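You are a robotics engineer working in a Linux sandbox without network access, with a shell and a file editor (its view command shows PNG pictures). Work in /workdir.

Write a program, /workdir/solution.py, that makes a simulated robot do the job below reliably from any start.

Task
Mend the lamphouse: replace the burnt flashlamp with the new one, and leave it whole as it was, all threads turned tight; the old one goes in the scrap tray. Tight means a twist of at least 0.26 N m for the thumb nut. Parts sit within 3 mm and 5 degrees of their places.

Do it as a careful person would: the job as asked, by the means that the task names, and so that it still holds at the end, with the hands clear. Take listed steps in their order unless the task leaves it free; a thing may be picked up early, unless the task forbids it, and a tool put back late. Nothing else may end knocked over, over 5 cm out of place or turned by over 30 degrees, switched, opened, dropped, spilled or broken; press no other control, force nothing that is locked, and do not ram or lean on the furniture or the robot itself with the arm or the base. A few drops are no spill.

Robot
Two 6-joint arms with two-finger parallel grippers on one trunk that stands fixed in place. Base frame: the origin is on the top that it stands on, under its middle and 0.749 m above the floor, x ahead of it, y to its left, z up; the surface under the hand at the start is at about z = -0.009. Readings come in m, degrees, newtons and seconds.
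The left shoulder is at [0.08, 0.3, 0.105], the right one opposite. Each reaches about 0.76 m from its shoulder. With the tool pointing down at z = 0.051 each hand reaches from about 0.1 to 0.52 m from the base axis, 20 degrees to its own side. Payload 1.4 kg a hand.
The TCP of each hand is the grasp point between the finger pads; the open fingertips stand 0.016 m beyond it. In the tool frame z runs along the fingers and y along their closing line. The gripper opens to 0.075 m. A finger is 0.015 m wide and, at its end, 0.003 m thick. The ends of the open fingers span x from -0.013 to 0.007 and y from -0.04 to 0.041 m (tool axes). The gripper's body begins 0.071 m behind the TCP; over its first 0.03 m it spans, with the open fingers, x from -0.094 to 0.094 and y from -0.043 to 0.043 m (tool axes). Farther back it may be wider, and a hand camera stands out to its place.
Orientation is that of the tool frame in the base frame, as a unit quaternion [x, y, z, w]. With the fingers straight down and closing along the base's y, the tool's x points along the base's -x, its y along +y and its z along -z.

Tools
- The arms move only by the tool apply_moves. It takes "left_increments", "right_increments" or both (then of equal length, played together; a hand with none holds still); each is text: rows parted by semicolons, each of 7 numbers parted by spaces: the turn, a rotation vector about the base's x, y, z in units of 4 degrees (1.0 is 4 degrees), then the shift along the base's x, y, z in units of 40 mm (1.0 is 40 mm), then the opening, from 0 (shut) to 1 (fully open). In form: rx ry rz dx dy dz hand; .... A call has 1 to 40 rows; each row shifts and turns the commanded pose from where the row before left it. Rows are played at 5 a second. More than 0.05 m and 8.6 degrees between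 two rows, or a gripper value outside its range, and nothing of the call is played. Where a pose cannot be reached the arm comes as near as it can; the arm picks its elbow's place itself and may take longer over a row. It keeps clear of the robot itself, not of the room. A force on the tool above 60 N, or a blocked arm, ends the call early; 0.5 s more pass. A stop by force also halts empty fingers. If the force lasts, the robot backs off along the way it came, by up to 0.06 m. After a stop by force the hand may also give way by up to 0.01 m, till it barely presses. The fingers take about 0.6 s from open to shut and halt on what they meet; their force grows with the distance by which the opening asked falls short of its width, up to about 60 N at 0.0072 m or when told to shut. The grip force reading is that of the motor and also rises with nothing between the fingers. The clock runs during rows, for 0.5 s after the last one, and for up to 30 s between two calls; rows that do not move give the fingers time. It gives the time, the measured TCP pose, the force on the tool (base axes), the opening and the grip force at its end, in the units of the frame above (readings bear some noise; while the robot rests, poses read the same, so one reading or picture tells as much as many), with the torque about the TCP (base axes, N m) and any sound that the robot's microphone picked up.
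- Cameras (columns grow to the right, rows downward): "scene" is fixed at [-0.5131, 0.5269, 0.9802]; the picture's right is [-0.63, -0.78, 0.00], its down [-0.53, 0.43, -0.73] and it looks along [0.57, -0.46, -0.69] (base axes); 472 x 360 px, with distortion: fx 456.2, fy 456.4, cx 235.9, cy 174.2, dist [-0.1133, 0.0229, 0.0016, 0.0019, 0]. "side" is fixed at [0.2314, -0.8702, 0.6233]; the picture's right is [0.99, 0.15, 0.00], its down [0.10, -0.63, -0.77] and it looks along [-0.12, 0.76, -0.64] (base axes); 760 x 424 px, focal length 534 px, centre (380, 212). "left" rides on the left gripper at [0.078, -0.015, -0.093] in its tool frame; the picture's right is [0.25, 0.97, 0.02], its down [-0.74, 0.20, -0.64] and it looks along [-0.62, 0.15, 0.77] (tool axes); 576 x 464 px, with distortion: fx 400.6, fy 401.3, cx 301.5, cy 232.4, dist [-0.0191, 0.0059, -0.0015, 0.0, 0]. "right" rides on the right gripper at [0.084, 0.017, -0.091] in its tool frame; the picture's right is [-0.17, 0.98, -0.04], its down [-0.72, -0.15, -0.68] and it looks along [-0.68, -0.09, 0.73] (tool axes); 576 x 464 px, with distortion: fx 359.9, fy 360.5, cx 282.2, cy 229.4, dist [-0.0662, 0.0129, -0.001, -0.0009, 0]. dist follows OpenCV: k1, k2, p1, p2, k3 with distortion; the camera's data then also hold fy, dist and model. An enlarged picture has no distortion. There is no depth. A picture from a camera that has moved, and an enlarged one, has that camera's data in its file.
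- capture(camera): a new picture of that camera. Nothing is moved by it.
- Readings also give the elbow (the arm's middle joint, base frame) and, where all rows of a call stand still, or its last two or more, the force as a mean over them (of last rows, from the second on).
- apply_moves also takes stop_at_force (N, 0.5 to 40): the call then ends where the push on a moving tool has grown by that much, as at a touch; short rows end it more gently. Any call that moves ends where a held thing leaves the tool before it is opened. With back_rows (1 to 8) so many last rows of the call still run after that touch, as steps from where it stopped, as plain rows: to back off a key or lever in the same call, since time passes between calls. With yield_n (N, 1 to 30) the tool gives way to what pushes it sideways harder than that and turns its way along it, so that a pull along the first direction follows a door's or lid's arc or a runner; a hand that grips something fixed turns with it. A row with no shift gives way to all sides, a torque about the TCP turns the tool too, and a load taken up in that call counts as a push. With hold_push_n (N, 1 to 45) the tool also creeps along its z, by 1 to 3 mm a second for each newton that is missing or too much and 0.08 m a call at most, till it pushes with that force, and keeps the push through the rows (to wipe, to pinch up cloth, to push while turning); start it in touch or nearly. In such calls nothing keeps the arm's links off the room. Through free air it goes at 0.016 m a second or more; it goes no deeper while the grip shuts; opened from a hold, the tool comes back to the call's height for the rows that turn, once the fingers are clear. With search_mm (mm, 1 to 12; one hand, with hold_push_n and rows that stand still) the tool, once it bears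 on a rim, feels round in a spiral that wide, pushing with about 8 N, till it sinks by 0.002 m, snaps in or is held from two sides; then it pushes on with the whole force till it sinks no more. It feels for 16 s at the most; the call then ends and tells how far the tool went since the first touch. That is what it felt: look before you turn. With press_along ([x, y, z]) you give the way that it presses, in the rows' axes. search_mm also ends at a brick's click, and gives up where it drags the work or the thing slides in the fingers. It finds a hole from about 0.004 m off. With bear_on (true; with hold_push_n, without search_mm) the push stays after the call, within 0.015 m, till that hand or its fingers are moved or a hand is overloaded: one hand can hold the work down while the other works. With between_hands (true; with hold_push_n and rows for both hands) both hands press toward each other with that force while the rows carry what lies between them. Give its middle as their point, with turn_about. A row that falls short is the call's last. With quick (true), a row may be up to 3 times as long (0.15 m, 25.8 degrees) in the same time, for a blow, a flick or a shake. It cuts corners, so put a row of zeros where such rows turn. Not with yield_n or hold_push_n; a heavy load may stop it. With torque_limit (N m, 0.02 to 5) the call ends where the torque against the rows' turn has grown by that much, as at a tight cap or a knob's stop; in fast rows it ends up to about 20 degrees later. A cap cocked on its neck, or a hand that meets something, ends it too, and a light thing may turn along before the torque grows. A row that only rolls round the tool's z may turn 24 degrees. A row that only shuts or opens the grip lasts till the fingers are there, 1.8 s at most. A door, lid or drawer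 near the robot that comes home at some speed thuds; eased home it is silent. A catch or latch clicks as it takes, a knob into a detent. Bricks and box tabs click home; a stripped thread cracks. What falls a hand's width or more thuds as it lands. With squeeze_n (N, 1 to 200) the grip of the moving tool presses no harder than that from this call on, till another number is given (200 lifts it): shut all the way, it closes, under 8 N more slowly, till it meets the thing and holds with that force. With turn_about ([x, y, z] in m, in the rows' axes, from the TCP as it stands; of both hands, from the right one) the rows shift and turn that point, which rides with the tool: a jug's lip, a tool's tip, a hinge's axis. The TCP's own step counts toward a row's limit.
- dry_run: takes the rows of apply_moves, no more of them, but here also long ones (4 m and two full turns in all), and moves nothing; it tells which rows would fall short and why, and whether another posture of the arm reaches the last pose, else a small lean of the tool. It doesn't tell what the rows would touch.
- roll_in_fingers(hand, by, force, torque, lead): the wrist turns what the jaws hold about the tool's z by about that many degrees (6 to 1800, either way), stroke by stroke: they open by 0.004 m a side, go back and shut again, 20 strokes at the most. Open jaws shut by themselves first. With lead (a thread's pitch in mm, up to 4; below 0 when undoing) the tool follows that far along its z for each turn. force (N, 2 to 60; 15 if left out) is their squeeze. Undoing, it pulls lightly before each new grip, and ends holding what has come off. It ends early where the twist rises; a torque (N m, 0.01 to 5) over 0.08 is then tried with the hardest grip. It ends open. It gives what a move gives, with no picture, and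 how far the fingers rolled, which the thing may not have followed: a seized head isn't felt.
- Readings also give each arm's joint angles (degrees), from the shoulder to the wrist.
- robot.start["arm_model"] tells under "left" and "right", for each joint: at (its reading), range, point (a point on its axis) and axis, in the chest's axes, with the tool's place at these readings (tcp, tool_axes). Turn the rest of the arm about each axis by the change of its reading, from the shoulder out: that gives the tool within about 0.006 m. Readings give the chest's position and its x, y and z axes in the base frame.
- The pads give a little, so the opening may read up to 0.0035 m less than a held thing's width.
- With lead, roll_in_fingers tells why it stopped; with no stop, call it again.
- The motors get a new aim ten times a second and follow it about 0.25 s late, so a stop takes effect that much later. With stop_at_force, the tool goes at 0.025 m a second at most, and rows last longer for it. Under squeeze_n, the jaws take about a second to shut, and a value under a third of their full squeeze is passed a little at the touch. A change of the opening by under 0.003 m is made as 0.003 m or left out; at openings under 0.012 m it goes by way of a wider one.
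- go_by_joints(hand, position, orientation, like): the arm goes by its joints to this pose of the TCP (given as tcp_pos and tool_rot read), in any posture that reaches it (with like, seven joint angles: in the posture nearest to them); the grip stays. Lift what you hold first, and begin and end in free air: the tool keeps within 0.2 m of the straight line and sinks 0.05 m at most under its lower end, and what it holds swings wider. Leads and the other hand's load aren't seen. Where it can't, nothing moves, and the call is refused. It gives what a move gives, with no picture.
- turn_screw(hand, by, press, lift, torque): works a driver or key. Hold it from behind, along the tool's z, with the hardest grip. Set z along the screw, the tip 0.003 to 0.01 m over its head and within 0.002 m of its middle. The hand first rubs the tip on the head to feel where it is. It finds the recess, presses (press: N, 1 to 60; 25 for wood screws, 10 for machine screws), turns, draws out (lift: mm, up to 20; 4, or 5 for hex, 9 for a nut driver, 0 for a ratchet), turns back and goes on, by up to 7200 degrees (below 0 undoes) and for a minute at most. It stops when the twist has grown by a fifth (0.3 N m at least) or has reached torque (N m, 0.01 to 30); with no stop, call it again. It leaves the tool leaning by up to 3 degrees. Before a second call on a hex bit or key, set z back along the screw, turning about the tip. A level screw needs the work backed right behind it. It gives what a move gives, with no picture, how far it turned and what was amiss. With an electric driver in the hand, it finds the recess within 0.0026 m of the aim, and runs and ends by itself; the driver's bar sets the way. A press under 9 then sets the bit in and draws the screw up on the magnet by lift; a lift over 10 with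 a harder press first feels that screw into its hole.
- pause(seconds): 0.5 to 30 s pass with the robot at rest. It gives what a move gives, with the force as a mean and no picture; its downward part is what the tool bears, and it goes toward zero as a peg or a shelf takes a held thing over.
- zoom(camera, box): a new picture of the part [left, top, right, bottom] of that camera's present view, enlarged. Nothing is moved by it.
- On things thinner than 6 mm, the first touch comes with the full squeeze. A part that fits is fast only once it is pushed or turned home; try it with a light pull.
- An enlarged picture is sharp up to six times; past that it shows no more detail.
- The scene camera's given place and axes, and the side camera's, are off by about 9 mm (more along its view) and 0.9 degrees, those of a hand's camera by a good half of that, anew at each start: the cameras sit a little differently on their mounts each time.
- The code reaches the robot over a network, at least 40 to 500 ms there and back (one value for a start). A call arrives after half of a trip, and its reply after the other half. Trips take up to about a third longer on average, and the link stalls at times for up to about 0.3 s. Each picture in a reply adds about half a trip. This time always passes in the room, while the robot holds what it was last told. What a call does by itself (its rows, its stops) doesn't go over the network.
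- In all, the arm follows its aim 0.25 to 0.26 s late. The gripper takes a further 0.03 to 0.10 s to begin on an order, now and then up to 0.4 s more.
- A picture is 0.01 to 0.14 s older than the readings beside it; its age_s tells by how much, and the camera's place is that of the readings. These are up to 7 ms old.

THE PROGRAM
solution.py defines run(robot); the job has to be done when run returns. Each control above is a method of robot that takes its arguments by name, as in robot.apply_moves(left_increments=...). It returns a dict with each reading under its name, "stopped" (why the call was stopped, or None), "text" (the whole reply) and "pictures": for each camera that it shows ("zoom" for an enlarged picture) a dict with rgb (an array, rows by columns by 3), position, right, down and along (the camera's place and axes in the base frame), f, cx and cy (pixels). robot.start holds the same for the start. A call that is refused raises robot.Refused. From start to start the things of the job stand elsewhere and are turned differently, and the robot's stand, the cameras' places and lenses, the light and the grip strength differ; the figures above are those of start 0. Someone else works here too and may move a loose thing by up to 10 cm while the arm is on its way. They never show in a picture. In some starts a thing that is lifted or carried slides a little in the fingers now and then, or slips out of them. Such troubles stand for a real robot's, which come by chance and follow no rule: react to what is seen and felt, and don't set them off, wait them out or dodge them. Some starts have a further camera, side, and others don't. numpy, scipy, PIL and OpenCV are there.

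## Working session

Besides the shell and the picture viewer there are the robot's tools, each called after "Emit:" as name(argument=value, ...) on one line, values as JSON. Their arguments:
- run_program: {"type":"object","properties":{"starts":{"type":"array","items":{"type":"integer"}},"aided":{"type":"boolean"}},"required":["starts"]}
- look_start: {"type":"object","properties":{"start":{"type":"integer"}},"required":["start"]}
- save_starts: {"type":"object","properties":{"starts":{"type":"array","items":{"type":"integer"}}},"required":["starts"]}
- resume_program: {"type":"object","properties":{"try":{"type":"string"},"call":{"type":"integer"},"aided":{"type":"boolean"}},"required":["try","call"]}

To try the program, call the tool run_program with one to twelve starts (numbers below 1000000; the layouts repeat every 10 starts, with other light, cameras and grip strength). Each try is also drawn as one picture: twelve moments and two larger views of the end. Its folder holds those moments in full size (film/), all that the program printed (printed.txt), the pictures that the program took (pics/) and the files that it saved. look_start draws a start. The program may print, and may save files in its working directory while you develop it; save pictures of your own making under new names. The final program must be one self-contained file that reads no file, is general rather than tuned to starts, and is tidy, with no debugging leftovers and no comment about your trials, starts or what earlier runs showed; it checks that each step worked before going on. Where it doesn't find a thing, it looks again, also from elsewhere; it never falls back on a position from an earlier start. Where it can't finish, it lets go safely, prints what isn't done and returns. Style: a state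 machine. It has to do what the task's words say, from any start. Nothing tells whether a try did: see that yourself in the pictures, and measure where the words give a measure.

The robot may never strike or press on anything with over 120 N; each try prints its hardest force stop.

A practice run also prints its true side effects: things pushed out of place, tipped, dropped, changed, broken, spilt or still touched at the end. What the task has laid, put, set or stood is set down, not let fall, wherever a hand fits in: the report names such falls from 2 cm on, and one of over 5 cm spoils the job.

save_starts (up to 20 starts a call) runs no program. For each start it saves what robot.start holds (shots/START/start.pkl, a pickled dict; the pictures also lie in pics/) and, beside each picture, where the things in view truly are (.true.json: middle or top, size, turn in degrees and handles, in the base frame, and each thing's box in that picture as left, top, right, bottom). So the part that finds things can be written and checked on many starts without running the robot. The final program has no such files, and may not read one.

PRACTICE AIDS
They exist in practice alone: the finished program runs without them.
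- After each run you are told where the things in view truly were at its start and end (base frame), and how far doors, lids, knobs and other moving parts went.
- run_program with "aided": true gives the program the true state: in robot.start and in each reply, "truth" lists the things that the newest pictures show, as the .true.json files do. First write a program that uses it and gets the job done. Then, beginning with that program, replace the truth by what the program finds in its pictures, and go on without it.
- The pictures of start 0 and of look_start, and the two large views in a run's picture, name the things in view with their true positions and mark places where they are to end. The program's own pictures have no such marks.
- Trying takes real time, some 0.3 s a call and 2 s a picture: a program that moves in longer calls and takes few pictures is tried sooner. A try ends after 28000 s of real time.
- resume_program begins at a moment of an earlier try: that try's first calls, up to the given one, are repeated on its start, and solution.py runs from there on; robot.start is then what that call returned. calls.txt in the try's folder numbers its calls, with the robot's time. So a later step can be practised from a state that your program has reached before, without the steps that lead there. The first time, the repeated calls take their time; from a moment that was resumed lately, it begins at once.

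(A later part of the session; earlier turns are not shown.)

Emit:
run_program(starts=[34,17,11,20,25], aided=true)

```text
start 34: the program ran to its end; ended at 1522 s after 1218 calls; force stops 0; side effects: none; picture: runs/017_start34/film.png
truly, at the start (base frame, m): 
truly, at the end (base frame, m): lamphouse body middle [0.213, 0.114, 0.035], turned -99.0 degrees; new flashlamp middle [0.214, 0.113, 0.042], turned -99.0 degrees; reflector hood middle [0.213, 0.115, 0.042], turned -99.0 degrees; clamp plate middle [0.214, 0.113, 0.064], turned -99.0 degrees; thumb nut middle [0.226, 0.194, 0.07], turned 69.0 degrees; thumb nut middle [0.201, 0.034, 0.07], turned -36.0 degrees; burnt flashlamp middle [0.189, -0.206, 0.006], turned -94.0 degrees; scrap top [0.183, -0.205, 0.0], turned -95.0 degrees; yellow coax plug middle [0.076, -0.575, 0.003], turned -100.0 degrees; lamp cradle middle [0.276, 0.338, 0.006], turned -102.0 degrees; yellow coax plug middle [0.067, -0.626, 0.003], turned -100.0 degrees; yellow coax lead middle [-0.03, -0.583, -0.001]; scrap tray middle [0.183, -0.205, 0.009], turned -95.0 degrees
truly, parts that move: white flat box left front ear turns from 90 (shut) to 0 (open) degrees: -0 at the start, -0 to -0 on the way, -0 at the end; white flat box inner wall turns from 90 (shut) to 0 (open) degrees: 0 at the start, 0 to 0 on the way, 0 at the end; white flat box left side turns from 90 (shut) to 0 (open) degrees: -0 at the start, -0 to -0 on the way, -0 at the end; white flat box wall top turns from 90 (shut) to 0 (open) degrees: -0 at the start, -0 to -0 on the way, -0 at the end
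While trying to fit the clamp plate: the aim has moved.
The lamphouse is mended.
sim 1521.8 calls 1218 real 2087 cpu 109

start 17: the program ran to its end; ended at 1442 s after 1109 calls; force stops 0; side effects: none; picture: runs/017_start17/film.png
truly, at the start (base frame, m): lamphouse body middle [0.135, 0.062, 0.032], turned -102.0 degrees; new flashlamp middle [0.196, 0.397, 0.011], turned 110.0 degrees; reflector hood middle [0.135, 0.062, 0.04], turned -102.0 degrees; clamp plate middle [0.135, 0.062, 0.064], turned -102.0 degrees; thumb nut middle [0.154, 0.147, 0.071], turned -102.0 degrees; thumb nut middle [0.116, -0.024, 0.072], turned 102.0 degrees; scrap top [0.207, -0.234, -0.005], turned -93.0 degrees; lamp cradle middle [0.196, 0.396, 0.001], turned -70.0 degrees; scrap tray middle [0.207, -0.234, 0.005], turned -93.0 degrees; leaflet middle [0.373, 0.061, 0.123], turned -91.0 degrees; leaflet middle [0.573, 0.112, 0.123], turned 89.0 degrees; yellow coax plug middle [0.155, -0.59, -0.002], turned -91.0 degrees; white flat box left front ear middle [0.718, -0.079, -0.008], turned to -0.0 degrees (shut 90.0, open 0.0); white tray middle [0.773, -0.471, 0.007], turned 89.0 degrees; grating case middle [0.814, -0.25, 0.005], turned 125.0 degrees; yellow coax plug middle [0.154, -0.642, -0.002], turned -91.0 degrees
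truly, at the end (base frame, m): lamphouse body middle [0.135, 0.062, 0.032], turned -102.0 degrees; new flashlamp middle [0.135, 0.062, 0.04], turned -102.0 degrees; reflector hood middle [0.134, 0.061, 0.04], turned -102.0 degrees; clamp plate middle [0.135, 0.062, 0.063], turned -102.0 degrees; thumb nut middle [0.154, 0.147, 0.071], turned 128.0 degrees; thumb nut middle [0.116, -0.023, 0.071], turned 142.0 degrees; burnt flashlamp middle [0.207, -0.238, 0.001], turned -93.0 degrees; scrap top [0.207, -0.234, -0.005], turned -93.0 degrees; lamp cradle middle [0.195, 0.396, 0.001], turned -70.0 degrees; yellow coax plug middle [0.155, -0.59, -0.002], turned -91.0 degrees; yellow coax plug middle [0.154, -0.642, -0.002], turned -91.0 degrees; yellow coax lead middle [0.051, -0.614, -0.007]; scrap tray middle [0.207, -0.234, 0.005], turned -93.0 degrees
truly, parts that move: white flat box left front ear turns from 90 (shut) to 0 (open) degrees: -0 at the start, -0 to -0 on the way, -0 at the end
While trying to loosen the second thumb nut: the left hand was stopped: out of reach.
The lamphouse is mended.
sim 1442.1 calls 1109 real 2062 cpu 103

start 11: the program ran to its end; ended at 1439 s after 1068 calls; force stops 0; side effects: none; picture: runs/017_start11/film.png
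truly, at the start (base frame, m): lamphouse body middle [0.182, 0.236, 0.028], turned -112.0 degrees; new flashlamp middle [0.244, 0.429, 0.009], turned 28.0 degrees; reflector hood middle [0.182, 0.236, 0.035], turned -112.0 degrees; clamp plate middle [0.182, 0.236, 0.057], turned -112.0 degrees; thumb nut middle [0.211, 0.309, 0.063], turned -112.0 degrees; thumb nut middle [0.152, 0.163, 0.064], turned 12.0 degrees; scrap top [0.163, -0.085, -0.006], turned -101.0 degrees; leaflet middle [0.378, 0.164, 0.123], turned -102.0 degrees; lamp cradle middle [0.244, 0.428, 0.0], turned -152.0 degrees; leaflet middle [0.584, 0.177, 0.123], turned 78.0 degrees; white tray middle [0.669, -0.435, 0.004], turned 78.0 degrees; scrap tray middle [0.163, -0.085, 0.004], turned -101.0 degrees; grating case middle [0.742, -0.183, 0.004], turned 161.0 degrees; yellow coax plug middle [0.04, -0.433, -0.002], turned -102.0 degrees; white flat box left front ear middle [0.69, -0.039, -0.008], turned to -0.0 degrees (shut 90.0, open 0.0); white flat box inner wall middle [0.778, -0.117, -0.008], turned to 0.0 degrees (shut 90.0, open 0.0)
truly, at the end (base frame, m): lamphouse body middle [0.182, 0.236, 0.028], turned -112.0 degrees; new flashlamp middle [0.181, 0.236, 0.035], turned 68.0 degrees; reflector hood middle [0.181, 0.236, 0.035], turned 68.0 degrees; clamp plate middle [0.182, 0.237, 0.056], turned -112.0 degrees; thumb nut middle [0.211, 0.309, 0.063], turned -67.0 degrees; thumb nut middle [0.152, 0.163, 0.063], turned -160.0 degrees; burnt flashlamp middle [0.165, -0.087, 0.0], turned 79.0 degrees; scrap top [0.162, -0.085, -0.006], turned -101.0 degrees; lamp cradle middle [0.243, 0.429, 0.0], turned -152.0 degrees; yellow coax plug middle [0.04, -0.433, -0.002],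 turned -102.0 degrees; yellow coax plug middle [0.029, -0.483, -0.002], turned -102.0 degrees; yellow coax lead middle [-0.067, -0.437, -0.007]; leaflet middle [0.378, 0.164, 0.123], turned -102.0 degrees; scrap tray middle [0.162, -0.085, 0.004], turned -101.0 degrees
truly, parts that move: white flat box left front ear turns from 90 (shut) to 0 (open) degrees: -0 at the start, -0 to -0 on the way, -0 at the end; white flat box inner wall turns from 90 (shut) to 0 (open) degrees: 0 at the start, 0 to 0 on the way, 0 at the end; white flat box left lid wing turns from 90 (shut) to 0 (open) degrees: 0 at the start, 0 to 0 on the way, 0 at the end
While trying to look the work over: the reflector hood doesn't sit right.
The lamphouse is mended.
sim 1439.4 calls 1068 real 1689 cpu 81

start 20: the program ran to its end; ended at 1647 s after 1061 calls; force stops 0; side effects: none; picture: runs/017_start20/film.png
truly, at the start (base frame, m): lamphouse body middle [0.197, -0.145, 0.033], turned -71.0 degrees; new flashlamp middle [0.114, 0.125, 0.012], turned 58.0 degrees; reflector hood middle [0.197, -0.145, 0.04], turned -71.0 degrees; clamp plate middle [0.197, -0.145, 0.064], turned -71.0 degrees; thumb nut middle [0.169, -0.062, 0.073], turned 103.0 degrees; thumb nut middle [0.226, -0.227, 0.072], turned -31.0 degrees; scrap top [0.269, -0.371, -0.005], turned -78.0 degrees; scrap tray middle [0.269, -0.371, 0.005], turned -78.0 degrees; leaflet middle [0.379, -0.069, 0.124], turned -81.0 degrees; leaflet middle [0.567, 0.015, 0.124], turned 99.0 degrees; lamp cradle middle [0.114, 0.125, 0.001], turned -122.0 degrees; white flat box left lid wing middle [0.705, 0.168, -0.007], turned to 0.0 degrees (shut 90.0, open 0.0); cage parts tray middle [0.528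, 0.611, 0.008], turned -81.0 degrees; white flat box lid flap middle [0.782, 0.275, -0.007], turned to 0.0 degrees (shut 90.0, open 0.0); white flat box lid middle [0.796, 0.179, -0.007], turned to 0.0 degrees (shut 90.0, open 0.0)
truly, at the end (base frame, m): lamphouse body middle [0.198, -0.145, 0.033], turned -72.0 degrees; new flashlamp middle [0.198, -0.145, 0.04], turned 107.0 degrees; reflector hood middle [0.198, -0.144, 0.04], turned -73.0 degrees; clamp plate middle [0.198, -0.144, 0.064], turned -72.0 degrees; thumb nut middle [0.171, -0.062, 0.071], turned -120.0 degrees; thumb nut middle [0.224, -0.228, 0.071], turned 156.0 degrees; burnt flashlamp middle [0.27, -0.37, 0.001], turned 102.0 degrees; scrap top [0.269, -0.371, -0.005], turned -78.0 degrees; scrap tray middle [0.269, -0.371, 0.005], turned -78.0 degrees; yellow coax plug middle [0.273, -0.747, -0.002], turned -81.0 degrees; yellow coax lead middle [0.174, -0.788, -0.006]; lamp cradle middle [0.114, 0.125, 0.001], turned -122.0 degrees; yellow coax plug middle [0.281, -0.798, -0.002], turned -81.0 degrees; cage plate middle [0.216, 0.837, -0.003], turned -87.0 degrees; cage parts tray middle [0.528, 0.611, 0.008], turned -81.0 degrees; head plate middle [0.31, 0.851, 0.0], turned -78.0 degrees
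truly, parts that move: white flat box left lid wing turns from 90 (shut) to 0 (open) degrees: 0 at the start, 0 to 0 on the way, 0 at the end; white flat box lid flap turns from 90 (shut) to 0 (open) degrees: 0 at the start, 0 to 0 on the way, 0 at the end; white flat box lid turns from 90 (shut) to 0 (open) degrees: 0 at the start, 0 to 0 on the way, 0 at the end
While trying to look the work over: the reflector hood doesn't sit right.
While trying to look the work over: the reflector hood doesn't sit right.
While trying to look the work over: the reflector hood doesn't sit right.
Not done: look the work over.
sim 1647.2 calls 1061 real 2232 cpu 120

start 25: the program ran to its end; ended at 1633 s after 1047 calls; force stops 0; side effects: none; picture: runs/017_start25/film.png
truly, at the start (base frame, m): lamphouse body middle [0.186, 0.088, 0.034], turned -91.0 degrees; new flashlamp middle [0.187, 0.361, 0.015], turned 99.0 degrees; reflector hood middle [0.186, 0.088, 0.041], turned -91.0 degrees; clamp plate middle [0.186, 0.089, 0.063], turned -91.0 degrees; thumb nut middle [0.188, 0.169, 0.069], turned -91.0 degrees; thumb nut middle [0.185, 0.008, 0.07], turned 151.0 degrees; scrap top [0.206, -0.189, 0.0], turned -92.0 degrees; lamp cradle middle [0.187, 0.361, 0.005], turned -81.0 degrees; scrap tray middle [0.206, -0.189, 0.01], turned -92.0 degrees; leaflet middle [0.378, 0.084, 0.128], turned -92.0 degrees; leaflet middle [0.579, 0.13, 0.128], turned 88.0 degrees; yellow coax plug middle [0.144, -0.561, 0.003], turned -92.0 degrees; white tray middle [0.765, -0.458, 0.011], turned 88.0 degrees; yellow coax plug middle [0.142, -0.613, 0.003], turned -92.0 degrees
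truly, at the end (base frame, m): lamphouse body middle [0.184, 0.088, 0.034], turned -92.0 degrees; reflector hood middle [0.185, 0.087, 0.041], turned -92.0 degrees; clamp plate middle [0.185, 0.088, 0.063], turned -92.0 degrees; thumb nut middle [0.187, 0.168, 0.069], turned -13.0 degrees; thumb nut middle [0.181, 0.007, 0.069], turned 161.0 degrees; burnt flashlamp middle [0.207, -0.19, 0.005], turned -93.0 degrees; scrap top [0.206, -0.189, 0.0], turned -92.0 degrees; yellow coax plug middle [0.144, -0.561, 0.003], turned -92.0 degrees; lamp cradle middle [0.187, 0.361, 0.005], turned -81.0 degrees; yellow coax plug middle [0.142, -0.613, 0.003], turned -92.0 degrees; yellow coax lead middle [0.04, -0.583, -0.002]; scrap tray middle [0.206, -0.189, 0.01], turned -92.0 degrees; leaflet middle [0.378, 0.084, 0.128], turned -92.0 degrees
truly, parts that move: white flat box left front ear turns from 90 (shut) to 0 (open) degrees: -0 at the start, -0 to -0 on the way, -0 at the end
The lamphouse is mended.
sim 1633.3 calls 1047 real 2091 cpu 95
```

```bash
cd /workdir; wc -l src/*.py; ls dev runs | head -150
```

```text
   118 src/10_geometry.py
   137 src/20_solids.py
   153 src/25_shapes.py
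   173 src/30_vision.py
   206 src/40_belief.py
   253 src/50_arm.py
    91 src/55_view.py
   174 src/60_room.py
   184 src/70_eyes.py
   332 src/80_hands.py
   200 src/85_spanner.py
   170 src/90_job.py
  2191 total
dev:
build.py
cal1.pkl
collect.py
dims.py
e1.py
e2.py
e3.py
e4.py
e5.py
e6.py
e7.py
ed.py
exp.py
fake.py
fk.sh
fk_check.py
g.sh
hooks.py
lamp_ref.pkl
lib0.py
mont.py
o.sh
off.py
pics.py
replay.py
slip.py
st.py
summ.py
t1.py
t10.py
t11.py
t12.py
t13.py
t14.py
t15.py
t16.py
t17.py
t18.py
t19.py
t2.py
t3.py
t4.py
t5.py
t6.py
t7.py
t8.py
t9.py
tr.py
tt.py
tw.py
viz.py

runs:
002_start2
003_start1
004_start0
004_start3
004_start5
005_start5
006_start0
006_start1
007_start5
008_start5
009_start5
010_start5
011_start5
013_start0
013_start1
013_start5
014_start1
014_start10
014_start15
014_start2
014_start3
014_start34
014_start37
014_start4
014_start6
014_start7
014_start8
014_start9
015_start1
015_start34
015_start6
015_start8
016_start11
016_start12
016_start17
016_start20
016_start25
016_start34
017_start11
017_start17
017_start20
017_start25
017_start34
```

```bash
cd /workdir; cat src/90_job.py
```

```text
# ----------------------------------------------------------------------------- the job

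class Job:
    """The state machine. A state does one step, checks it and names the next state."""

    TRIES = 5
    STATES = [
        ("find the things", lambda job, room: job.survey()),
        ("loosen the first thumb nut", lambda job, room: job.loosen(room.nuts[0])),
        ("loosen the second thumb nut", lambda job, room: job.loosen(room.nuts[1])),
        ("take off the second thumb nut", lambda job, room: job.take_off(room.nuts[1])),
        ("take off the first thumb nut", lambda job, room: job.take_off(room.nuts[0])),
        ("lift off the clamp plate", lambda job, room: job.lift_off(room.plate)),
        ("lift off the reflector hood", lambda job, room: job.lift_off(room.hood)),
        ("lay the burnt flashlamp in the scrap tray", lambda job, room: job.scrap()),
        ("fit the new flashlamp", lambda job, room: job.fit(room.new_lamp)),
        ("fit the reflector hood", lambda job, room: job.fit(room.hood)),
        ("fit the clamp plate", lambda job, room: job.fit(room.plate)),
        ("screw on the first thumb nut", lambda job, room: job.screw_on(room.nuts[0])),
        ("screw on the second thumb nut", lambda job, room: job.screw_on(room.nuts[1])),
        ("level the clamp plate", lambda job, room: job.level(room.nuts[1])),
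        ("tighten the first thumb nut", lambda job, room: job.tighten(room.nuts[0])),
        ("tighten the second thumb nut", lambda job, room: job.tighten(room.nuts[1])),
        ("try the first thumb nut again", lambda job, room: job.tighten(room.nuts[0])),
        ("look the work over", lambda job, room: job.look_over()),
        ("take the hands away", lambda job, room: job.withdraw()),
    ]

    def __init__(self, robot):
        self.robot, self.room = robot, Room(robot)
        self.eyes = Eyes(self.room)
        self.hands = Hands(self.room, self.eyes)
        self.state, self.failures = 0, 0

    def survey(self):
        room = self.room
        for part in (room.old_lamp, room.hood, room.plate):
            part.put(room.body, part.seat, IN_SEAT)
        for nut in room.nuts:
            nut.put(room.body, raised(nut.seat, 0.0004 - THREAD), spread((0.1, 0.1, 0.8), 0.2))
        room.new_lamp.put(room.cradle, pose(CRADLE_Z * EZ), spread((1.5, 0.7, 0.3), (0.2, 0.2, 0.8)))
        self.eyes.survey()
        for part in (room.plate, room.hood):
            self.hands.book(part)

    def spanner(self, nut):
        """A hand for twisting a nut hard; the other one helps if the lamphouse has proved to slide."""
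        spanner, (first, second) = Spanner(self.hands, nut), self.room.nuts
        return spanner.braced(second if nut is first else first) if self.room.slippery else spanner.alone()

    def loosen(self, nut):
        spanner = self.spanner(nut)
        spanner.loosen()
        spanner.let_go()

    def take_off(self, nut):
        if nut.parent is self.room.body:
            Spanner(self.hands, nut).alone().undo()
        self.lift_off(nut)

    def lift_off(self, part):
        if part.parent is not self.room.belief:
            self.hands.bring(part, self.room.belief, *self.hands.parking(part))

    def scrap(self):
        if self.room.old_lamp.parent is not self.room.tray:
            along, askew, end = combinations([-0.008, 0, 0.008], np.arange(-20, 21, 10) * DEG, [0, np.pi])
            self.hands.bring(self.room.old_lamp, self.room.tray, flat(np.outer(along, EX) + TRAY_Z * EZ, askew + end),
                             40 * np.abs(along) + np.abs(askew))

    def seated(self, part):
        """Whether a part is believed to lie in its place, which for a nut is anywhere on its thread."""
        if part.parent is not self.room.body:
            return False
        miss = np.abs(offset(self.room.body.spot(part.seat @ part.turns), part.pose())).min(0)
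        if part in self.room.nuts:
            return (miss < spread((2, 2, 7.5), (5, 5, 180))).all()
        return (miss < spread(2.2, (180 if part is self.room.new_lamp else 3, 1.5, 2))).all()

    def fit(self, part):
        if not self.seated(part):
            costs = np.array([0, 30]) if part in (self.room.hood, self.room.plate) else 0
            self.hands.bring(part, self.room.body, part.seat @ part.turns, costs)
        if not self.seated(part):
            raise Trouble(f"the {part.name} doesn't sit right")

    def screw_on(self, nut):
        """Leaves a nut a little short of the clamp plate, which one tight nut would tip over the hood's end."""
        self.fit(nut)
        spanner = Spanner(self.hands, nut).alone()
        spanner.run_down(0.0013)
        if spanner.height() > 0.003:
            spanner.undo()
            raise Trouble(f"the {nut.name} doesn't take the thread")
        spanner.let_go()

    def level(self, nut):
        """Brings a nut to bear and backs it off a little, so that the other one can draw the plate flat."""
        spanner = self.spanner(nut)
        spanner.draw_to(SNUG)
        spanner.slacken(75 * DEG)
        spanner.let_go()

    def tighten(self, nut):
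        spanner = self.spanner(nut)
        spanner.draw_to(TIGHT)
        if spanner.let_go() > 0.0015:
            raise Trouble(f"the {nut.name} doesn't bear on the clamp plate")

    def look_over(self):
        for part in (self.room.hood, self.room.plate):
            part.doubt(1, 1)
        for part in (self.room.old_lamp, self.room.plate):
            self.hands.refind(self.eyes.nearest_arm(part.pose()[:3, 3]), part)
        for part in (self.room.hood, self.room.plate, *self.room.nuts):
            if not self.seated(part):
                raise Trouble(f"the {part.name} doesn't sit right")

    def withdraw(self):
        for arm in self.room.arms:
            self.room.rest(arm)

    def recover(self):
        """Takes the hands up, and finds again what has got lost. After a second failure, it empties the hands."""
        self.room.bracing = None
        for arm in self.room.arms:
            if arm.held and not self.hands.holding(arm, arm.held):
                self.hands.seek(arm)
            else:
                self.hands.back_off(arm)
            if arm.held and self.failures > 1:
                self.hands.set_aside(arm)
        for thing in self.room.things:
            if thing.parent is None and thing.mark:
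                self.eyes.find(thing)

    def attempt(self, name, action):
        """Tells whether an action went well."""
        try:
            action()
            return True
        except (Trouble, self.robot.Refused) as trouble:
            print(f"While trying to {name}: {trouble}.")
            self.hands.mishaps.append((self.room.working, self.room.working.q))
            return False

    def step(self):
        name, action = self.STATES[self.state]
        ready = not self.failures or self.attempt("get ready again", self.recover)
        if ready and self.attempt(name, lambda: action(self, self.room)):
            self.state, self.failures = self.state + 1, 0
        else:
            self.failures += 1

    def give_up(self):
        for name, action in (("free the hands", self.recover), ("take the hands away", self.withdraw)):
            any(self.attempt(name, action) for _ in range(2))
        print("Not done: " + "; ".join(name for name, _ in self.STATES[self.state:-1]) + ".")

    def run(self):
        while self.state < len(self.STATES) and self.failures < self.TRIES:
            self.step()
        if self.failures:
            self.give_up()
        else:
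            print("The lamphouse is mended.")


def run(robot):
    Job(robot).run()
```

```bash
cd /workdir; cat src/80_hands.py
```

```text
# ----------------------------------------------------------------------------- taking and placing parts

LAST_RESORT = 30
IN_SEAT = spread((0.7, 0.5, 0.2), (0.2, 0.2, 0.5))


class Hands:
    """Chooses grips, and takes parts from one place to another. It shuns the postures of earlier mishaps."""

    def __init__(self, room, eyes):
        self.room, self.eyes, self.belief = room, eyes, room.belief
        self.plots = {}
        self.mishaps = []

    def use(self, arm):
        self.room.make_way(arm)
        self.eyes.acquaint(arm)

    # Choosing

    def holds(self, part, leans=None):
        """Costs and poses in the tool's frame at which a part can be held, with one end in the camera's view."""
        floor = self.belief.pose()[2, 3] + (0.003 if part.parent is self.room.tray else 0) - part.pose()[2, 3]
        ahead = 0.5 * max(part.solid.bounds()[1][0] * part.scale() - 0.048, 0)
        lean = np.array(leans or ([0, -8, 8, -16, 16, -24, 24, -32, 32] if ahead else [0])) * DEG
        tips = max(part.tips * part.scale(), floor + 0.0008) + 0.007 * np.abs(lean)
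        tool = raised(pose(ahead * EX), tips) @ spin(EY, lean) @ spin(EX, np.pi) @ pose(-FINGERTIP * EZ)
        return 2 * np.abs(lean), inv(tool)

    def likenesses(self, part):
        """Costs and turns that leave a part as it lies. A lamp in pockets can be taken from aside, too."""
        pocketed = part in (self.room.old_lamp, self.room.new_lamp) and part.parent in (self.room.cradle, self.room.body)
        rolls = np.array([0, -8, 8, -16, 16] if pocketed else [0]) * DEG
        return np.repeat(3 * np.abs(rolls), len(part.turns)), np.vstack(part.turns @ spin(EX, rolls)[:, None])

    def strain(self, arm, part, hold, poses, on):
        """How awkward it is to have a part at these poses on something; infinite where it can't be done."""
        tools = poses @ inv(hold)
        cost = np.full(len(tools), np.inf)
        reach = norm((tools[:, :3, 3] - arm.base)[:, :2])
        some = np.flatnonzero(reach < 0.62)
        if len(some):
            q = arm.solve(np.stack([tools[some], raised(tools[some], part.entry + 0.012)]))
            leeway = arm.leeway(q).min(0)
            some, q, leeway = some[leeway > 1.5 * DEG], q[:, leeway > 1.5 * DEG], leeway[leeway > 1.5 * DEG]
        if len(some):
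            skip = [part, self.room.other(arm)] + ([] if on is self.belief else self.room.pile(on))
            load = apply(hold, part.solid.frame(0.03) * part.scale())
            clear = self.room.clearance(arm, q, part.opening(), load, skip, table=False).min(0)
            cost[some] = np.where(clear > -0.002, ramp(leeway, 8 * DEG, 0) + 4 * ramp(clear, 0.025, -0.002) ** 2
                                  + 6 * ramp(reach[some], 0.28, 0.6) ** 2, np.inf)
            for which, posture in self.mishaps:
                cost[some] += 1.2 * (which is arm) * ramp(norm((q[0] - posture) * JOINT_EFFORT), 0.16, 0.06)
        return cost

    def place_pose(self, on, base):
        return self.belief.pose() @ base if on is self.belief else on.spot(base)

    def plan(self, part, on, bases, costs):
        """The best arm, turn of the part, hold and one of the bases to bring a part to; None if there is none."""
        least, best = np.inf, None
        tolls, turns = self.likenesses(part)
        for arm in self.room.arms:
            for cost, hold in zip(*self.holds(part)):
                cost += 0 if arm in self.eyes.acquainted else 0.3
                if cost < least:
                    taking = tolls + self.strain(arm, part, hold, part.pose() @ turns, part.parent)
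                    cost += taking.min()
                if cost < least:
                    placing = costs + self.strain(arm, part, hold, self.place_pose(on, bases), on)
                    cost += placing.min()
                if cost < least:
                    least, best = cost, (arm, turns[taking.argmin()], hold, bases[placing.argmin()])
        return best

    def parking(self, part):
        """Poses on the bare table where a part has room, and their costs."""
        free = ndimage.binary_closing(self.eyes.bare, iterations=2)
        points = apply(self.belief.pose(), CHART[free] + 0.004 * EZ)
        apart = [thing.distance(points) - 0.012 * (thing is self.room.stand)
                 for thing in self.room.known([part]) if thing.parent is self.belief]
        apart += [other.solid.distance(apply(inv(self.belief.pose() @ base), points) / other.scale())
                  for other, base in self.plots.items() if other is not part and other.parent is self.room.body]
        free[free] = np.min(apart, 0) > 0.011
        space = ndimage.distance_transform_edt(free) * CELL
        high = part.solid.bounds()[1] * part.scale()
        cells = np.argwhere(space > high[1])
        if not len(cells):
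            raise Trouble(f"the table has no room for the {part.name}")
        cells, yaws = self.belief.random.choice(cells, 30000), self.belief.random.uniform(0, TURN, 30000)
        spine = np.linspace(-1, 1, 15)[:, None, None] * (high[0] - 0.7 * high[1]) * rot(np.outer(yaws, EZ))[:, :2, 0]
        spare = ndimage.map_coordinates(space, (cells + spine / CELL).T, order=1).min(1) - high[1]
        some = np.flatnonzero(spare > 0)[:400]
        if not len(some):
            raise Trouble(f"the table has no room for the {part.name}")
        bases = flat(CHART[tuple(cells[some].T)] + part.lift(), yaws[some])
        return bases, 2 * norm((bases - part.pose())[:, :2, 3]) + 0.8 * ramp(spare[some], 0.02, 0)

    def book(self, part):
        """Keeps a place on the table free for a part."""
        plan = self.plan(part, self.belief, *self.parking(part))
        if plan:
            self.plots[part] = plan[3]

    # Moving

    def approach(self, arm, target, thing):
        """Takes the hand high over a pose at a thing, and makes sure that the thing is still there."""
        T = target()
        top = max([each.rim()[:, 2].max() for each in self.room.pile(thing)]) if thing else -np.inf
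        height = max(top + FINGERTIP + 0.02 - T[2, 3], 0.035)
        over = arm.upward(T, height)[-1]
        self.room.go(arm, over)
        self.check_hold(arm)
        seen = not thing or self.eyes.look(arm, thing) or self.eyes.look(arm, thing, thing.rim())
        if not seen:
            self.refind(arm, thing)
        if norm((target() - T)[:2, 3]) > 0.015 or abs(offset(T, target())[5]) > 8 * DEG:
            raise Trouble("the aim has moved")
        if not seen:
            self.room.make_way(arm)
            self.room.go(arm, over)

    def refind(self, arm, thing):
        if not self.eyes.inspect(arm, thing):
            lowest = thing.lowest()
            self.eyes.find(thing if lowest is not thing and self.eyes.inspect(arm, lowest) else lowest)

    @staticmethod
    def holding(arm, part):
        return -0.0045 < arm.gap - part.width * part.scale() < 0.004

    def check_hold(self, arm):
        if arm.held and not self.holding(arm, arm.held):
            raise Trouble(f"the {arm.held.name} has slipped")

    def seek(self, arm):
        """Finds a part that has left the fingers: where it came from or was to go, or else on the table."""
        part, lost = arm.held, arm.held.pose()
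        fallen = flat(lost[:3, 3] * (1, 1, 0) + part.lift(), bearing(lost[:, 0]))
        arm.held = None
        self.back_off(arm)
        for on, base in part.haunts[::-1] + [(self.belief, fallen)]:
            part.put(on, base, spread((4, 4, 2), (1, 2, 4)))
            if norm((part.pose() - lost)[:2, 3]) < 0.04 and self.eyes.inspect(arm, part):
                return
        self.eyes.find(part)

    def straddle(self, arm, part, target):
        """Brings the open fingers to both sides of a part."""
        arm.asked = part.opening() + 0.012
        self.approach(arm, target, part)
        above = (part.solid.bounds()[1][2] - part.tips) * part.scale() + 0.004
        arm.asked = part.opening()
        arm.move(raised(target(), above))
        self.eyes.look(arm, part)
        arm.settle(raised(target(), above), within=2 * MM, tries=2)
        arm.steer(raised(target(), 0.004))
        self.eyes.look(arm, part)
        arm.settle(target(), within=0.6 * MM, tries=4)

    def clasp(self, arm, part):
        arm.grip(0, squeeze_n=part.squeeze)
        if not self.holding(arm, part):
            raise Trouble(f"the fingers didn't close on the {part.name}")

    def adopt(self, arm, part, turn, hold):
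        """Believes from now on that a part, turned into its like, goes with the hand."""
        slid = offset(hold, inv(arm.pose()) @ part.pose() @ turn) * (1, 0, 1, 0, 1, 0)
        part.haunts, part.seat = [(part.parent, part.base)], part.seat @ spun_like(pose(), EZ, turn)
        part.put(arm, hold @ nudge(slid), spread((1.5, 0.5, 1.5 * part.sway), (1.5, 2 * part.sway, 0.7)))
        arm.held = part

    def draw_up(self, arm, height, force=9):
        """Pulls straight up, with that force at most. Tells whether the hand rose."""
        start = arm.pose()
        for _ in range(25):
            risen, spare = arm.pose()[2, 3] - start[2, 3], force + arm.push()
            if risen > height:
                return True
            if spare < 1:
                break
            arm.steer(raised(start, risen + min(0.0015 * spare, 0.008)), free=False)
        arm.play([arm.q + arm.sag] * 2)
        return False

    def pick(self, arm, part, turn, hold):
        self.straddle(arm, part, lambda: part.pose() @ turn @ inv(hold))
        self.clasp(arm, part)
        guided = 0 if part.parent is self.belief else part.entry
        self.adopt(arm, part, turn, hold)
        free = arm.pose()[2, 3] + guided + 0.004
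        for _ in range(3):
            if self.draw_up(arm, free - arm.pose()[2, 3], force=12):
                break
            self.wriggle(arm, -5)
        else:
            part.put(*part.haunts[0], spread(2, 2))
            self.release(arm, part)
            raise Trouble(f"the {part.name} sticks")
        self.check_hold(arm)
        self.eyes.look(arm)

    @staticmethod
    def wriggle(arm, push, strength=1.0):
        """Presses down with that force, while it nudges the held part to all sides and twists it."""
        angles = np.arange(12) * TURN / 6
        leads = [arm.lead_for((strength * np.cos(angle), strength * np.sin(angle), -push),
                              (0, 0, 0.25 * strength * np.sin(1.5 * angle))) for angle in angles]
        arm.play(arm.q + arm.sag + np.array(leads + 2 * [arm.lead_for(-push * EZ)]))

    @staticmethod
    def touch_down(arm, target):
        """Lowers the hand toward a pose till it bears on something. Tells how far above the pose that is."""
        gliding = max(arm.push(), 1.0)
        for _ in range(25):
            above = arm.pose()[2, 3] - target[2, 3]
            if arm.push() > gliding + 3 or above < -0.008:
                break
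            arm.steer(raised(target, above - 0.003), free=False)
        return arm.pose()[2, 3] - target[2, 3]

    def lay(self, arm, target):
        """Sets the held part down on something flat."""
        arm.move(raised(target(), 0.016))
        self.eyes.look(arm)
        arm.steer(raised(target(), 0.008))
        if self.touch_down(arm, target()) > 0.006:
            raise Trouble(f"the {arm.held.name} came down on something")

    def insert(self, arm, target):
        """Lowers the held part into its guides. Where it is caught, it tries again a little aside."""
        part, body = arm.held, self.room.body
        entry = part.entry * part.scale()
        arm.move(raised(target(), entry + 0.012))
        self.eyes.look(arm, body)
        for attempt in range(14):
            aside = pose(0.5 * MM * np.sqrt(max(attempt - 1, 0)) * rot(2.4 * attempt * EZ)[0])
            arm.steer(raised(aside @ target(), entry + 0.006))
            self.eyes.look(arm, body)
            self.eyes.look(arm, body, self.near_end(arm))
            for height in (0.004, 0.003, 0.002):
                arm.settle(raised(aside @ target(), entry + height), within=0.4 * MM, tries=2)
            above = self.touch_down(arm, aside @ target())
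            for _ in range(3):
                if above > 0.002:
                    self.wriggle(arm, 2)
                    before, above = above, self.touch_down(arm, raised(arm.pose(), target()[2, 3] - arm.pose()[2, 3]))
                    if above > before - 0.002:
                        break
            self.check_hold(arm)
            part.doubt((1, 0.1, 1.5 * part.sway), (1, 3 * part.sway, 0.3))
            self.eyes.look(arm, body)
            rim = part.rim()
            if (rim - apply(target() @ inv(arm.pose()), rim))[:, 2].max() < 0.0035:
                return
            arm.move(raised(target(), entry + 0.012), pace=0.005)
        raise Trouble(f"the {part.name} doesn't go into its place")

    @staticmethod
    def near_end(arm):
        """Points around the end of the held part that the camera sees best."""
        rim = arm.held.rim(0.005)
        ahead = apply(inv(arm.pose()), rim)[:, 0]
        rim = rim[ahead > min(ahead.max(), 0.06) - 0.03]
        return np.vstack([rim + 0.012 * way for way in (EX, -EX, EY, -EY, -2 * EZ)])

    def release(self, arm, part):
        """Takes the strain off, opens the fingers and draws them up."""
        arm.play([arm.q + arm.sag + arm.lead_for(-EZ)] * 2)
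        width, T = arm.gap, arm.pose()
        arm.play([arm.q + arm.sag] * 3, [width + 0.004, part.opening(), part.opening()])
        arm.held = None
        arm.follow(arm.upward(T, 0.035))

    def back_off(self, arm):
        """Takes a hand up from wherever a step has left it; an empty one opens first."""
        if not arm.held:
            arm.play([arm.q + arm.sag] * 2, min(arm.gap + 0.015, OPEN))
        if arm.pose()[2, 3] < 0.12:
            arm.follow(arm.upward(arm.pose(), min(0.135 - arm.pose()[2, 3], 0.05)))

    def place(self, arm, on, base):
        part = arm.held
        part.haunts.append((on, base))

        def target():
            return self.place_pose(on, base) @ inv(arm.hold())

        self.approach(arm, target, None if on is self.belief else on)
        if on is self.room.body:
            self.insert(arm, target)
            part.put(on, base, spread(1.5, (1, 1.5, 1.5)))
        else:
            self.lay(arm, target)
            part.put(on, base, spread((4, 4, 0.3 if on is self.belief else 3), (0.2, 0.2, 4)))
        self.release(arm, part)
        if not (self.eyes.look(arm, part) or self.eyes.inspect(arm, part)):
            self.refind(arm, part)
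            raise Trouble(f"the {part.name} isn't where it was put")

    def deliver(self, arm, on, bases, costs):
        """Puts what a hand holds at one of these places. Tells whether it reaches any."""
        costs = costs + self.strain(arm, arm.held, arm.hold(), self.place_pose(on, bases), on)
        if costs.min() < LAST_RESORT:
            self.place(arm, on, bases[costs.argmin()])
        return costs.min() < LAST_RESORT

    def set_aside(self, arm):
        if not self.deliver(arm, self.belief, *self.parking(arm.held)):
            raise Trouble(f"the {arm.name} reaches no place for the {arm.held.name}")

    def bring(self, part, on, bases, costs):
        """Takes a part to one of these places, by way of the table if no hand reaches both ends."""
        if part.parent in self.room.arms:
            if self.deliver(part.parent, on, bases, costs):
                return
            self.set_aside(part.parent)
        plan = self.plan(part, on, bases, costs)
        if plan is None and on is not self.belief:
            stops, _ = self.parking(part)
            middle = (part.pose() + self.place_pose(on, bases[0]))[:2, 3] / 2
            self.bring(part, self.belief, stops, 12 * norm(stops[:, :2, 3] - middle))
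            plan = self.plan(part, on, bases, costs)
        if plan is None:
            raise Trouble(f"no hand can bring the {part.name} there")
        arm, turn, hold, base = plan
        self.use(arm)
        self.pick(arm, part, turn, hold)
        self.place(arm, on, base)
```

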